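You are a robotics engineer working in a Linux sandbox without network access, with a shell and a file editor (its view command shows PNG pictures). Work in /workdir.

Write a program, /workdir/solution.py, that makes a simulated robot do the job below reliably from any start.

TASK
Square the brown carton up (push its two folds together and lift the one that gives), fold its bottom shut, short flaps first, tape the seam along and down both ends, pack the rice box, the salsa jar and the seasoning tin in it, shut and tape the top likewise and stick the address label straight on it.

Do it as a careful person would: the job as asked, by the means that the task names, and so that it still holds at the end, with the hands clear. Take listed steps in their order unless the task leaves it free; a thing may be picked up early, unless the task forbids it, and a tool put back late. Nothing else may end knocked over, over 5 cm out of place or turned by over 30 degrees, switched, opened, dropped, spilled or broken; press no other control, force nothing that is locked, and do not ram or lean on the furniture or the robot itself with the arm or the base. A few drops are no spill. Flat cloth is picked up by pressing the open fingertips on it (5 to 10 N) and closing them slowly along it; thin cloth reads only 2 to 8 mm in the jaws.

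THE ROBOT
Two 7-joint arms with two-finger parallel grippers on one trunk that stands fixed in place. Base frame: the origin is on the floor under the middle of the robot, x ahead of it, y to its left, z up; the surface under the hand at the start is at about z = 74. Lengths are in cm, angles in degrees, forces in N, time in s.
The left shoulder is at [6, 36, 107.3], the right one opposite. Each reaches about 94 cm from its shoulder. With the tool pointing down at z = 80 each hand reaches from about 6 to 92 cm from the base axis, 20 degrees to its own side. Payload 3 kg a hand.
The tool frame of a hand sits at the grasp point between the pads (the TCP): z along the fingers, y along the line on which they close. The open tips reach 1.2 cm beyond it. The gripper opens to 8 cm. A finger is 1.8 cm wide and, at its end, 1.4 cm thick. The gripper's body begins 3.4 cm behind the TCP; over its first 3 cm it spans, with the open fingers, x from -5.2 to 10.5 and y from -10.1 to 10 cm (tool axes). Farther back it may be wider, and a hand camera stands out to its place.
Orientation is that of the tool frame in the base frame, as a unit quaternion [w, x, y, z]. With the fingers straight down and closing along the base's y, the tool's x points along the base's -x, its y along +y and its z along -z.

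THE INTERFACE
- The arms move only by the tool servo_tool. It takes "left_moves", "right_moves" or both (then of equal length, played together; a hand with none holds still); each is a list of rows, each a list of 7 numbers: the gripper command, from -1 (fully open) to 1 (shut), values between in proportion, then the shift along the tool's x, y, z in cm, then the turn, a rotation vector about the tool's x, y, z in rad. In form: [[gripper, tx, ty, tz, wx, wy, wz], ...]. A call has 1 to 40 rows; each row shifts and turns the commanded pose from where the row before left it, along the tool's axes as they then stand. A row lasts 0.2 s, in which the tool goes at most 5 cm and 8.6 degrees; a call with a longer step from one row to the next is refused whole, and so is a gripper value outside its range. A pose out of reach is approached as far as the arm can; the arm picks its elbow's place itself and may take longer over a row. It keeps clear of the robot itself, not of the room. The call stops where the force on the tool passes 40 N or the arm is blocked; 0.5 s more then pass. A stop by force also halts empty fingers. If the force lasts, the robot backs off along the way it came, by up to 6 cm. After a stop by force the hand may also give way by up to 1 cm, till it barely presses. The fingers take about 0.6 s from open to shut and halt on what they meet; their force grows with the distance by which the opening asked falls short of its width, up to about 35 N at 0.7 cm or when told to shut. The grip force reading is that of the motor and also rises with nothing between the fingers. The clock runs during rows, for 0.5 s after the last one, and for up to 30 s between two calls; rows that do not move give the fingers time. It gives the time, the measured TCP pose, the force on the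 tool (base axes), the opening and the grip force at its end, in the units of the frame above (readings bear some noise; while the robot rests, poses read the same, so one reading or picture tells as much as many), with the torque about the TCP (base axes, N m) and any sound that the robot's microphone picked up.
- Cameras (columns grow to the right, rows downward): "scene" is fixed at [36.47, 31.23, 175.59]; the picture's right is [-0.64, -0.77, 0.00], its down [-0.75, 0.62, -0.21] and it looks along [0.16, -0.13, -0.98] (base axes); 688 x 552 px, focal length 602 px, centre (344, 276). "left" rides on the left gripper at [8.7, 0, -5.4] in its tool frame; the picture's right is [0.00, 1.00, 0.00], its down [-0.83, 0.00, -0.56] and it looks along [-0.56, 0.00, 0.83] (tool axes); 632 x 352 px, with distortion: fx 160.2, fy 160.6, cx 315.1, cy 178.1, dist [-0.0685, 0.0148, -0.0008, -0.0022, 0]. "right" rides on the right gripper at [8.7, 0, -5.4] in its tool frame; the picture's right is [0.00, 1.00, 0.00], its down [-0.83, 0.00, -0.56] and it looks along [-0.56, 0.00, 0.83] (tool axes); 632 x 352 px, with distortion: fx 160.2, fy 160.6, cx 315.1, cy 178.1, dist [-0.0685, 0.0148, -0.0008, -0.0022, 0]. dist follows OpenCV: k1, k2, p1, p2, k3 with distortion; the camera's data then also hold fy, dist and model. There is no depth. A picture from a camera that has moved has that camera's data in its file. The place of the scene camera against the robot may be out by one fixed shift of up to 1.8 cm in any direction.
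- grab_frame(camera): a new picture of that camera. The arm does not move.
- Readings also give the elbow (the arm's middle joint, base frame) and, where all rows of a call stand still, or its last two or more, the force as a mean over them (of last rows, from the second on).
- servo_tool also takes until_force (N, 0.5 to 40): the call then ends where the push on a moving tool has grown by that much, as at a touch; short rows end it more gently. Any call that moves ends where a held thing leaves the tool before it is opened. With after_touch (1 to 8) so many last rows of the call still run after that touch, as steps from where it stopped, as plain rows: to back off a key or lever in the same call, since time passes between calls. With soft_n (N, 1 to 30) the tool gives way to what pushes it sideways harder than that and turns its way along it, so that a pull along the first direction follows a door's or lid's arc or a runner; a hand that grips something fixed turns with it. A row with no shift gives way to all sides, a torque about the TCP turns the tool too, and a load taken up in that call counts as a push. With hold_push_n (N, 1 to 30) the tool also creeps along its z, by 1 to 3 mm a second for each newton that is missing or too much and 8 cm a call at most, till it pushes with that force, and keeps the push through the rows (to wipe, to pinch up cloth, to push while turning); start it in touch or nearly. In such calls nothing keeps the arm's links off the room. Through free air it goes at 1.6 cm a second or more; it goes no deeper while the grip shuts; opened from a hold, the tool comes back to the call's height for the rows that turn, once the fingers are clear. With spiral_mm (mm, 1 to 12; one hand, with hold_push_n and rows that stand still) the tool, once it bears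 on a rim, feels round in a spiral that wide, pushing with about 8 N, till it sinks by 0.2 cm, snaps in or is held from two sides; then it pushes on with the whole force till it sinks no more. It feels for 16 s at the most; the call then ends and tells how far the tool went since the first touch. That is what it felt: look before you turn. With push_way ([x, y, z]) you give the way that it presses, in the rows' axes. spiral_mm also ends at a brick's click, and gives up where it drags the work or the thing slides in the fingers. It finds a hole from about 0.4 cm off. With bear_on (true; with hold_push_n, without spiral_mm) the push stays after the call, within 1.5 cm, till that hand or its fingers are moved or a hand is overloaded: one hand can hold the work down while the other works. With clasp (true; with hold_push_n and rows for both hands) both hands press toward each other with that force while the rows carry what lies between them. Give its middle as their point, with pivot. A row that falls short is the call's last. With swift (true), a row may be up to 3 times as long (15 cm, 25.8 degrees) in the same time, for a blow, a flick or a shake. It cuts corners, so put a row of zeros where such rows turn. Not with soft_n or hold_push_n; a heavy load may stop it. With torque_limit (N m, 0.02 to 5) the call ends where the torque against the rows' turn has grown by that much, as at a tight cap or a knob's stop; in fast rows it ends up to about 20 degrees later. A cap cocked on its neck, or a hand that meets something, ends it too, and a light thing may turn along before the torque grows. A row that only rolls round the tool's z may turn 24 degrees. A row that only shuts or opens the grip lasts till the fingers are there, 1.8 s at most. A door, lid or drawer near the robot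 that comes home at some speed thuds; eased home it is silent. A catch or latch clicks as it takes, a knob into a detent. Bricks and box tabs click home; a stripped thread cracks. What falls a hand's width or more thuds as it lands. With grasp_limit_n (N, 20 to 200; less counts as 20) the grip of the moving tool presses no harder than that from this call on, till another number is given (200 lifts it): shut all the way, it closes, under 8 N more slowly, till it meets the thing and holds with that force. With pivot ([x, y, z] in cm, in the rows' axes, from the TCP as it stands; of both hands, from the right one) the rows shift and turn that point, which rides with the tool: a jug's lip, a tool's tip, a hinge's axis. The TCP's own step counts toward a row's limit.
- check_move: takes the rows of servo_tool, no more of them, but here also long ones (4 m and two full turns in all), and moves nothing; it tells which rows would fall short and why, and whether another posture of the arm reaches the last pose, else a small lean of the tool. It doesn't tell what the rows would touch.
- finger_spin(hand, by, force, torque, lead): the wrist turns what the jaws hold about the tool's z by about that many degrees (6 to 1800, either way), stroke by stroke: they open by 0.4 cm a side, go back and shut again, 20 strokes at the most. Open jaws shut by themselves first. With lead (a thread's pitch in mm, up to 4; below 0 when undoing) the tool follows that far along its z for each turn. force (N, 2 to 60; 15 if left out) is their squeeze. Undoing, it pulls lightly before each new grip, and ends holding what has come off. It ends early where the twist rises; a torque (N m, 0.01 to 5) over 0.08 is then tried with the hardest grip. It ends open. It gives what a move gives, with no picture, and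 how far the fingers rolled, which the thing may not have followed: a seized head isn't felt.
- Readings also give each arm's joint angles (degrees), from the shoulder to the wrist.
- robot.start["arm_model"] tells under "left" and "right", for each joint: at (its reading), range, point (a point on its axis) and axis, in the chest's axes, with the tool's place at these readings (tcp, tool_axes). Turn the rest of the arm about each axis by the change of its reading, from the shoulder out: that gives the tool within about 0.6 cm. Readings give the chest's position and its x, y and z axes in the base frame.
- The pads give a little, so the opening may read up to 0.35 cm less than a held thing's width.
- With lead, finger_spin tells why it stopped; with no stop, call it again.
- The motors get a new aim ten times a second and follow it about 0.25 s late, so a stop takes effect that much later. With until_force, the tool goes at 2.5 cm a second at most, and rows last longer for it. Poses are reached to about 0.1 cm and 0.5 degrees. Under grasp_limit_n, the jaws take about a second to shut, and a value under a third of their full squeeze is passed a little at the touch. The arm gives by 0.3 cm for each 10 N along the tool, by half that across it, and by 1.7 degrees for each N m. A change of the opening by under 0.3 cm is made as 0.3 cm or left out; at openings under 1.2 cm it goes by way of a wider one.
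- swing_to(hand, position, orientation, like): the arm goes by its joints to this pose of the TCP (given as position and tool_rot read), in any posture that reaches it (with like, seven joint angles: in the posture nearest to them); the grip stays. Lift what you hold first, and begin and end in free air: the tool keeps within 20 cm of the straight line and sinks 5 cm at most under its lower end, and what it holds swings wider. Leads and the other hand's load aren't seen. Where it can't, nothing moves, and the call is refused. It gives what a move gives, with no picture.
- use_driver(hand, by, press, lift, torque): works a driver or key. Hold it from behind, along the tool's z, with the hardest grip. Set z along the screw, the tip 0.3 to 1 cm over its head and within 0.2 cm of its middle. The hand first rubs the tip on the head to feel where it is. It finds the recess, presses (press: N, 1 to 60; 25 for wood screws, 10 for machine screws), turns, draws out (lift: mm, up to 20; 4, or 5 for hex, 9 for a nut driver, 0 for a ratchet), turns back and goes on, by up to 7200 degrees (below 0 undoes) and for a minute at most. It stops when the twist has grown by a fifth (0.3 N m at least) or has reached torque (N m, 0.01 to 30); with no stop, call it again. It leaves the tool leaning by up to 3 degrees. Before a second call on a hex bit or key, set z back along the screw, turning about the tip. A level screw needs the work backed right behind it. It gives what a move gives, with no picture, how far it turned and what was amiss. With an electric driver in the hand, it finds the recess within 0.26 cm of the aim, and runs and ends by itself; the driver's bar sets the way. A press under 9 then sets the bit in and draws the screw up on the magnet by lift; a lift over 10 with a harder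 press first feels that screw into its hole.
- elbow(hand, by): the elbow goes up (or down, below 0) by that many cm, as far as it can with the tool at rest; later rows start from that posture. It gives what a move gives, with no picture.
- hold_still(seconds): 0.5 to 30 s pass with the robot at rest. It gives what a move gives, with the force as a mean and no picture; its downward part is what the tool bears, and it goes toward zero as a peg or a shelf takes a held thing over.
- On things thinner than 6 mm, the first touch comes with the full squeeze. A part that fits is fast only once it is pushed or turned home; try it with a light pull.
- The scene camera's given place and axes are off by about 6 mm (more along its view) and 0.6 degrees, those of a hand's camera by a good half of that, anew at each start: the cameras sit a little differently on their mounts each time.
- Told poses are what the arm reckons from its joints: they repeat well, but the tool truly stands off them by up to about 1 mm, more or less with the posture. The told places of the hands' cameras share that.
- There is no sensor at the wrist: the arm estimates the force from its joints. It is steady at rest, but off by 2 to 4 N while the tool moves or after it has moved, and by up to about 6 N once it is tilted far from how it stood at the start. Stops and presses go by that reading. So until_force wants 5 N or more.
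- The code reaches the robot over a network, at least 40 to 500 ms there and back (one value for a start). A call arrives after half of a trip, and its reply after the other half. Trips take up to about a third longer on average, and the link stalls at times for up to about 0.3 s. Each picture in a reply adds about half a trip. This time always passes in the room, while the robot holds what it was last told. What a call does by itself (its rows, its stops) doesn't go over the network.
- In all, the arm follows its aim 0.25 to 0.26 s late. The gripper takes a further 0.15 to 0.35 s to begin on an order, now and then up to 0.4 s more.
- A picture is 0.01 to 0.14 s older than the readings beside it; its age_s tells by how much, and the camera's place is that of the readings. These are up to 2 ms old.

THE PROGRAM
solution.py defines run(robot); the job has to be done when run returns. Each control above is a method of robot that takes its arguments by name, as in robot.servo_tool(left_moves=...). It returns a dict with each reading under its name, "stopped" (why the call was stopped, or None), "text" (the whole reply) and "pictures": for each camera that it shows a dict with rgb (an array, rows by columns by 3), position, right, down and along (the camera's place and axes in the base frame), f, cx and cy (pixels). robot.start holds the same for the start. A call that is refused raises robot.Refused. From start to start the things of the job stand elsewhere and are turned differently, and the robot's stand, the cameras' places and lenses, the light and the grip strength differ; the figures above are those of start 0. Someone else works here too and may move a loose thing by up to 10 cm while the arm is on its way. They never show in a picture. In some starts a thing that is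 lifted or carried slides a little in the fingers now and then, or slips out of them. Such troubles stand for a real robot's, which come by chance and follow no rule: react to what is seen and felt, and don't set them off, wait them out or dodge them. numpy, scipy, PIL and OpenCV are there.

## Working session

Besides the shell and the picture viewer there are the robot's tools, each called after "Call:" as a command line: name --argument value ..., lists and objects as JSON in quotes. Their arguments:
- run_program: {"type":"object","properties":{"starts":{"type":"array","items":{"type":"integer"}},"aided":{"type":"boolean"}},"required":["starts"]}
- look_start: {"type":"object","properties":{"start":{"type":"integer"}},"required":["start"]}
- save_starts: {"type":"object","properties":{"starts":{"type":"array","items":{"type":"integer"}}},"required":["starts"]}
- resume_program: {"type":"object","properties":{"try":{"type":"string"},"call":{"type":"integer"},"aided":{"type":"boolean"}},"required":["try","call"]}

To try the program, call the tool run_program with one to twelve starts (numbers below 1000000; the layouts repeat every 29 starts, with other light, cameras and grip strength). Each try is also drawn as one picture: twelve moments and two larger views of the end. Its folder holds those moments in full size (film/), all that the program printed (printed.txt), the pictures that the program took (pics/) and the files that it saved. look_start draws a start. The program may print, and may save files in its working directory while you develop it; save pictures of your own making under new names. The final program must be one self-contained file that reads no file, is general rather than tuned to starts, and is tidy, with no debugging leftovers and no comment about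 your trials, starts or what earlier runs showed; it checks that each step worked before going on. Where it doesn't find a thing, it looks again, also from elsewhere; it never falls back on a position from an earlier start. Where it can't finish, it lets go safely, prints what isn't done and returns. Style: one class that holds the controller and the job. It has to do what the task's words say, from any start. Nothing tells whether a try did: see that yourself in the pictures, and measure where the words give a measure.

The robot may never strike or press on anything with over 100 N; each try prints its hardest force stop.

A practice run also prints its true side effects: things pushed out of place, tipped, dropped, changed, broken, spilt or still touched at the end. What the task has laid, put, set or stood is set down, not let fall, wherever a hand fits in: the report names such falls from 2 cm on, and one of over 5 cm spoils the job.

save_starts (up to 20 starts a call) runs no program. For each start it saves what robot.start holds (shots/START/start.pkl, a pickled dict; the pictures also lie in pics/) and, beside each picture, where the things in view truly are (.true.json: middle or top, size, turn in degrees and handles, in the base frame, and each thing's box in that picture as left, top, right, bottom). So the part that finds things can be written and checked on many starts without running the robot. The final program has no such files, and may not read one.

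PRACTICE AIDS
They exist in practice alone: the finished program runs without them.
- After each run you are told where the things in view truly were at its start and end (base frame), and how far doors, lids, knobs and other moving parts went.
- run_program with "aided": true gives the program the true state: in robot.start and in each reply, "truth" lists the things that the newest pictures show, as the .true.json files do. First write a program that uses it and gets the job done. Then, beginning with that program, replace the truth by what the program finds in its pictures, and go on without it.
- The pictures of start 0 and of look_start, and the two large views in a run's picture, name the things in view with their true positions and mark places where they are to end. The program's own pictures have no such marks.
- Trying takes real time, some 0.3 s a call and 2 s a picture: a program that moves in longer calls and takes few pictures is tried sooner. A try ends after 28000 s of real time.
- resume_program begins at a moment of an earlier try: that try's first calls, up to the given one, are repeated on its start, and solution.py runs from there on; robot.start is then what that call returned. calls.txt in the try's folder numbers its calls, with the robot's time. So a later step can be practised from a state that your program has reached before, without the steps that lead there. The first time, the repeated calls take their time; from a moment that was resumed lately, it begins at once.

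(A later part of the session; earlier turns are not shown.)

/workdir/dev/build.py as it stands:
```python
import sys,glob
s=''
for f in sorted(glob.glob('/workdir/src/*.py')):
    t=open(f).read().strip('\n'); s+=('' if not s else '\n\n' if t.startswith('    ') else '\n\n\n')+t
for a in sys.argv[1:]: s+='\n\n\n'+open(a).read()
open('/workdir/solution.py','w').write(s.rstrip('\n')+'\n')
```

```bash
cd /workdir; for s in 3060 3002 3089; do echo == $s; sed -n '/STEP 4/,$p' runs/114_start$s/log.txt | grep -E " q |felt|tape\?|TROUBLE|NOT" | cut -c1-150; done; grep -c elbow runs/114_start*/calls.txt; sed -n '/STEP 4/,/TROUBLE/p' runs/114_start3089/log.txt | cut -c1-220 | tail -12
```

```text
== 3060
[146 t358] after play q [ 143.  -51. -130.   81.   40.   76.   61.]
[146 t358] q [ 143.  -51. -130.   81.   40.   76.   61.] [ 74.9 -20.4 105.7] [-0.9  4.6 -5.3]
[153 t367]      felt 1.2 [0.4, 0.7, 2.5, 3.2, 1.7, 2.6] 2.6 w 2.2
[155 t373] after play q [ 137.  -40. -126.   88.   44.   78.   63.]
[155 t373] q [ 137.  -40. -126.   88.   44.   78.   63.] [ 71.5 -21.1 112.8] [ 2.8  4.2 -3.1]
[161 t381]      felt 1.0 [0.8, 0.4, 0.1, 4.3] 10.7 w 2.2
[168 t408] after play q [ 114.   18. -146.  168.   66.  107.  -54.]
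[168 t408] q [ 114.   18. -146.  168.   66.  107.  -54.] [ 30.9 -29.   99.5] [ 3.   3.6 -5.7]
[174 t416]      felt 1.0 [2.9, 2.8, 3.7, 4.7] 7.8 w 2.2
[177 t426] after play q [ 105.    9. -131.  119.   71.  114.   29.]
[192 t450]   tape? [-10.5  18.3] True
[201 t466]   tape? [-11.8  16.3] True
[208 t477]   tape? [11.8 16.3] True
== 3002
[146 t355] after play q [ 144.  -50. -131.   80.   40.   76.   61.]
[146 t355] q [ 144.  -50. -131.   80.   40.   76.   61.] [ 74.7 -19.9 105.7] [ 0.7  0.  -4.8]
[154 t366]      felt 1.4 [-0.2, 0.1, 1.2, 1.8, 3.0, 4.1] 4.1 w 2.21
[156 t373] after play q [ 137.  -40. -127.   88.   45.   79.   62.]
[156 t373] q [ 137.  -40. -127.   88.   45.   79.   62.] [ 71.1 -20.7 112.8] [ 0.2 -0.7 -5.9]
[161 t379]      felt 0.8 [0.4, 1.8, 4.0] 10.1 w 2.19
[168 t406] after play q [ 114.   17. -146.  168.   64.  107.  -55.]
[168 t406] q [ 114.   17. -146.  168.   64.  107.  -55.] [ 30.6 -29.4  99.7] [ 0.6 -0.2 -3.6]
[176 t417]      felt 1.4 [0.5, 0.9, 0.5, 2.8, 4.2, 5.5] 6.3 w 2.21
[179 t427] after play q [ 104.    8. -129.  118.   70.  114.   29.]
[194 t451]   tape? [-10.5  18.3] True
[201 t464]   tape? [-11.8  16.3] True
[210 t476]   tape? [11.8 16.3] True
== 3089
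[161 t388] TROUBLE RuntimeError('it found no way there; nothing moved') ['tape', 'enter', 'enter']
[178 t417]   tape? [-10.5  18.3] False
[178 t417] NOT DONE
[199 t464] after play q [ 144.  -49. -131.   82.   40.   77.   60.]
[199 t464] q [ 144.  -49. -131.   82.   40.   77.   60.] [ 73.8 -19.9 105.7] [-3.4 -2.4 -1.7]
[205 t472]      felt 1.0 [-1.0, -0.5, 2.3, 3.6, 4.5] 4.5 w 2.2
[207 t478] after play q [ 137.  -40. -127.   89.   45.   79.   62.]
[207 t478] q [ 137.  -40. -127.   89.   45.   79.   62.] [ 70.7 -20.6 112.7] [-3.5 -2.6 -3. ]
[212 t485]      felt 0.8 [0.0, -0.8, 1.5] 7.2 w 2.2
[219 t512] after play q [ 116.   17. -149.  168.   62.  107.  -54.]
[219 t512] q [ 116.   17. -149.  168.   62.  107.  -54.] [ 30.3 -29.7  99.6] [-1.9 -1.  -3.7]
[226 t521]      felt 1.2 [-0.2, 0.1, 0.1, 2.9, 5.5] 6.2 w 2.2
[229 t532] after play q [ 101.    9. -127.  118.   70.  115.   28.]
[244 t556]   tape? [-10.5  18.3] True
[253 t572]   tape? [-11.8  16.3] True
[260 t583]   tape? [11.8 16.3] True
runs/114_start3002/calls.txt:0
runs/114_start3060/calls.txt:0
runs/114_start3089/calls.txt:0
[159 t378]      refused left [ 38. -24.   1. 135. -19.  70.  56.] [ 63.  13.  -6. 101. -43.  59.  91.] 2 it found no way there; nothing moved
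[159 t378]      refused left [ 38. -24.   1. 135. -19.  70.  56.] [ 80.  14. -24. 102. -39.  57.  89.] 2 it found no way there; nothing moved
[159 t378]      refused left [ 38. -24.   1. 135. -19.  70.  56.] [ 87.  15. -32. 102. -36.  55.  88.] 2 it found no way there; nothing moved
[159 t378]      refused left [ 38. -24.   1. 135. -19.  70.  56.] [ 90.  16. -36. 102. -35.  55.  87.] 2 it found no way there; nothing moved
[159 t378]      refused left [ 38. -24.   1. 135. -19.  70.  56.] [105.  20. -52. 103. -27.  52.  83.] 2 it found no way there; nothing moved
[160 t383]      refused left [ 73.  -4. -24. 116. -20.  68.  70.] [112.  24. -62. 103. -20.  50.  79.] 2 it found no way there; nothing moved
[160 t383]      refused left [ 73.  -4. -24. 116. -20.  68.  70.] [114.  26. -65. 103. -18.  50.  77.] 2 it found no way there; nothing moved
[160 t383]      refused left [ 73.  -4. -24. 116. -20.  68.  70.] [-57. -41. 100. 104.   6.  48.  62.] 2 it found no way there; nothing moved
[160 t383]      refused left [ 73.  -4. -24. 116. -20.  68.  70.] [-56. -45.  97. 103.  12.  49.  58.] 2 it found no way there; nothing moved
[160 t383]      refused left [ 73.  -4. -24. 116. -20.  68.  70.] [ 39.  14.  21. 100. -50.  63.  95.] 2 it found no way there; nothing moved
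[161 t388]      refused left [ -9.  -9.  56. 128. -24.  27.  85.] [-55. -50.  94. 103.  19.  50.  54.] 2 it found no way there; nothing moved
[161 t388] TROUBLE RuntimeError('it found no way there; nothing moved') ['tape', 'enter', 'enter']
```

```bash
cd /workdir && python dev/build.py && python dev/lint.py; wc -l solution.py; head -40 solution.py
```

```text
unused def run
blank runs [] one blank before def []
no docstring ['folds', '__init__', 'grasp_costs', 'spot_costs']
1861 solution.py
"""Erect a carton, tape its bottom, pack it, tape its top and label it.

Lengths are in cm and angles in degrees. A pose is a 4 x 4 matrix, a way is a list of poses, and
a place is (x, y, yaw) on the table.
"""
import collections
import contextlib
import heapq
import itertools
import re
import time
from functools import partial

import cv2
import numpy as np
from scipy.spatial import ConvexHull
from scipy.spatial.transform import Rotation

HANDS = ("left", "right")
SIDE = {"left": 1, "right": -1}
OTHER = {"left": "right", "right": "left"}
X, Y, Z = np.eye(3)
TABLE = 74.0
HIGH = 112.0            # a hand at this height is above everything on the table
TIP = 1.2               # the fingertips reach this far beyond the TCP
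OPEN = 8.0
UNFIT = 20.0            # a plan that costs this much cannot be carried out
AHEAD = np.array([(-1, 0, 20)])     # a half plane (a, b, c) holds the points with ax + by + c < 0


def shift(x=0.0, y=0.0, z=0.0):
    pose = np.eye(4)
    pose[:3, 3] = x, y, z
    return pose


def turn(axis, angle):
    pose = np.eye(4)
    pose[:3, :3] = Rotation.from_rotvec(np.asarray(axis) * np.radians(angle)).as_matrix()
    return pose
```

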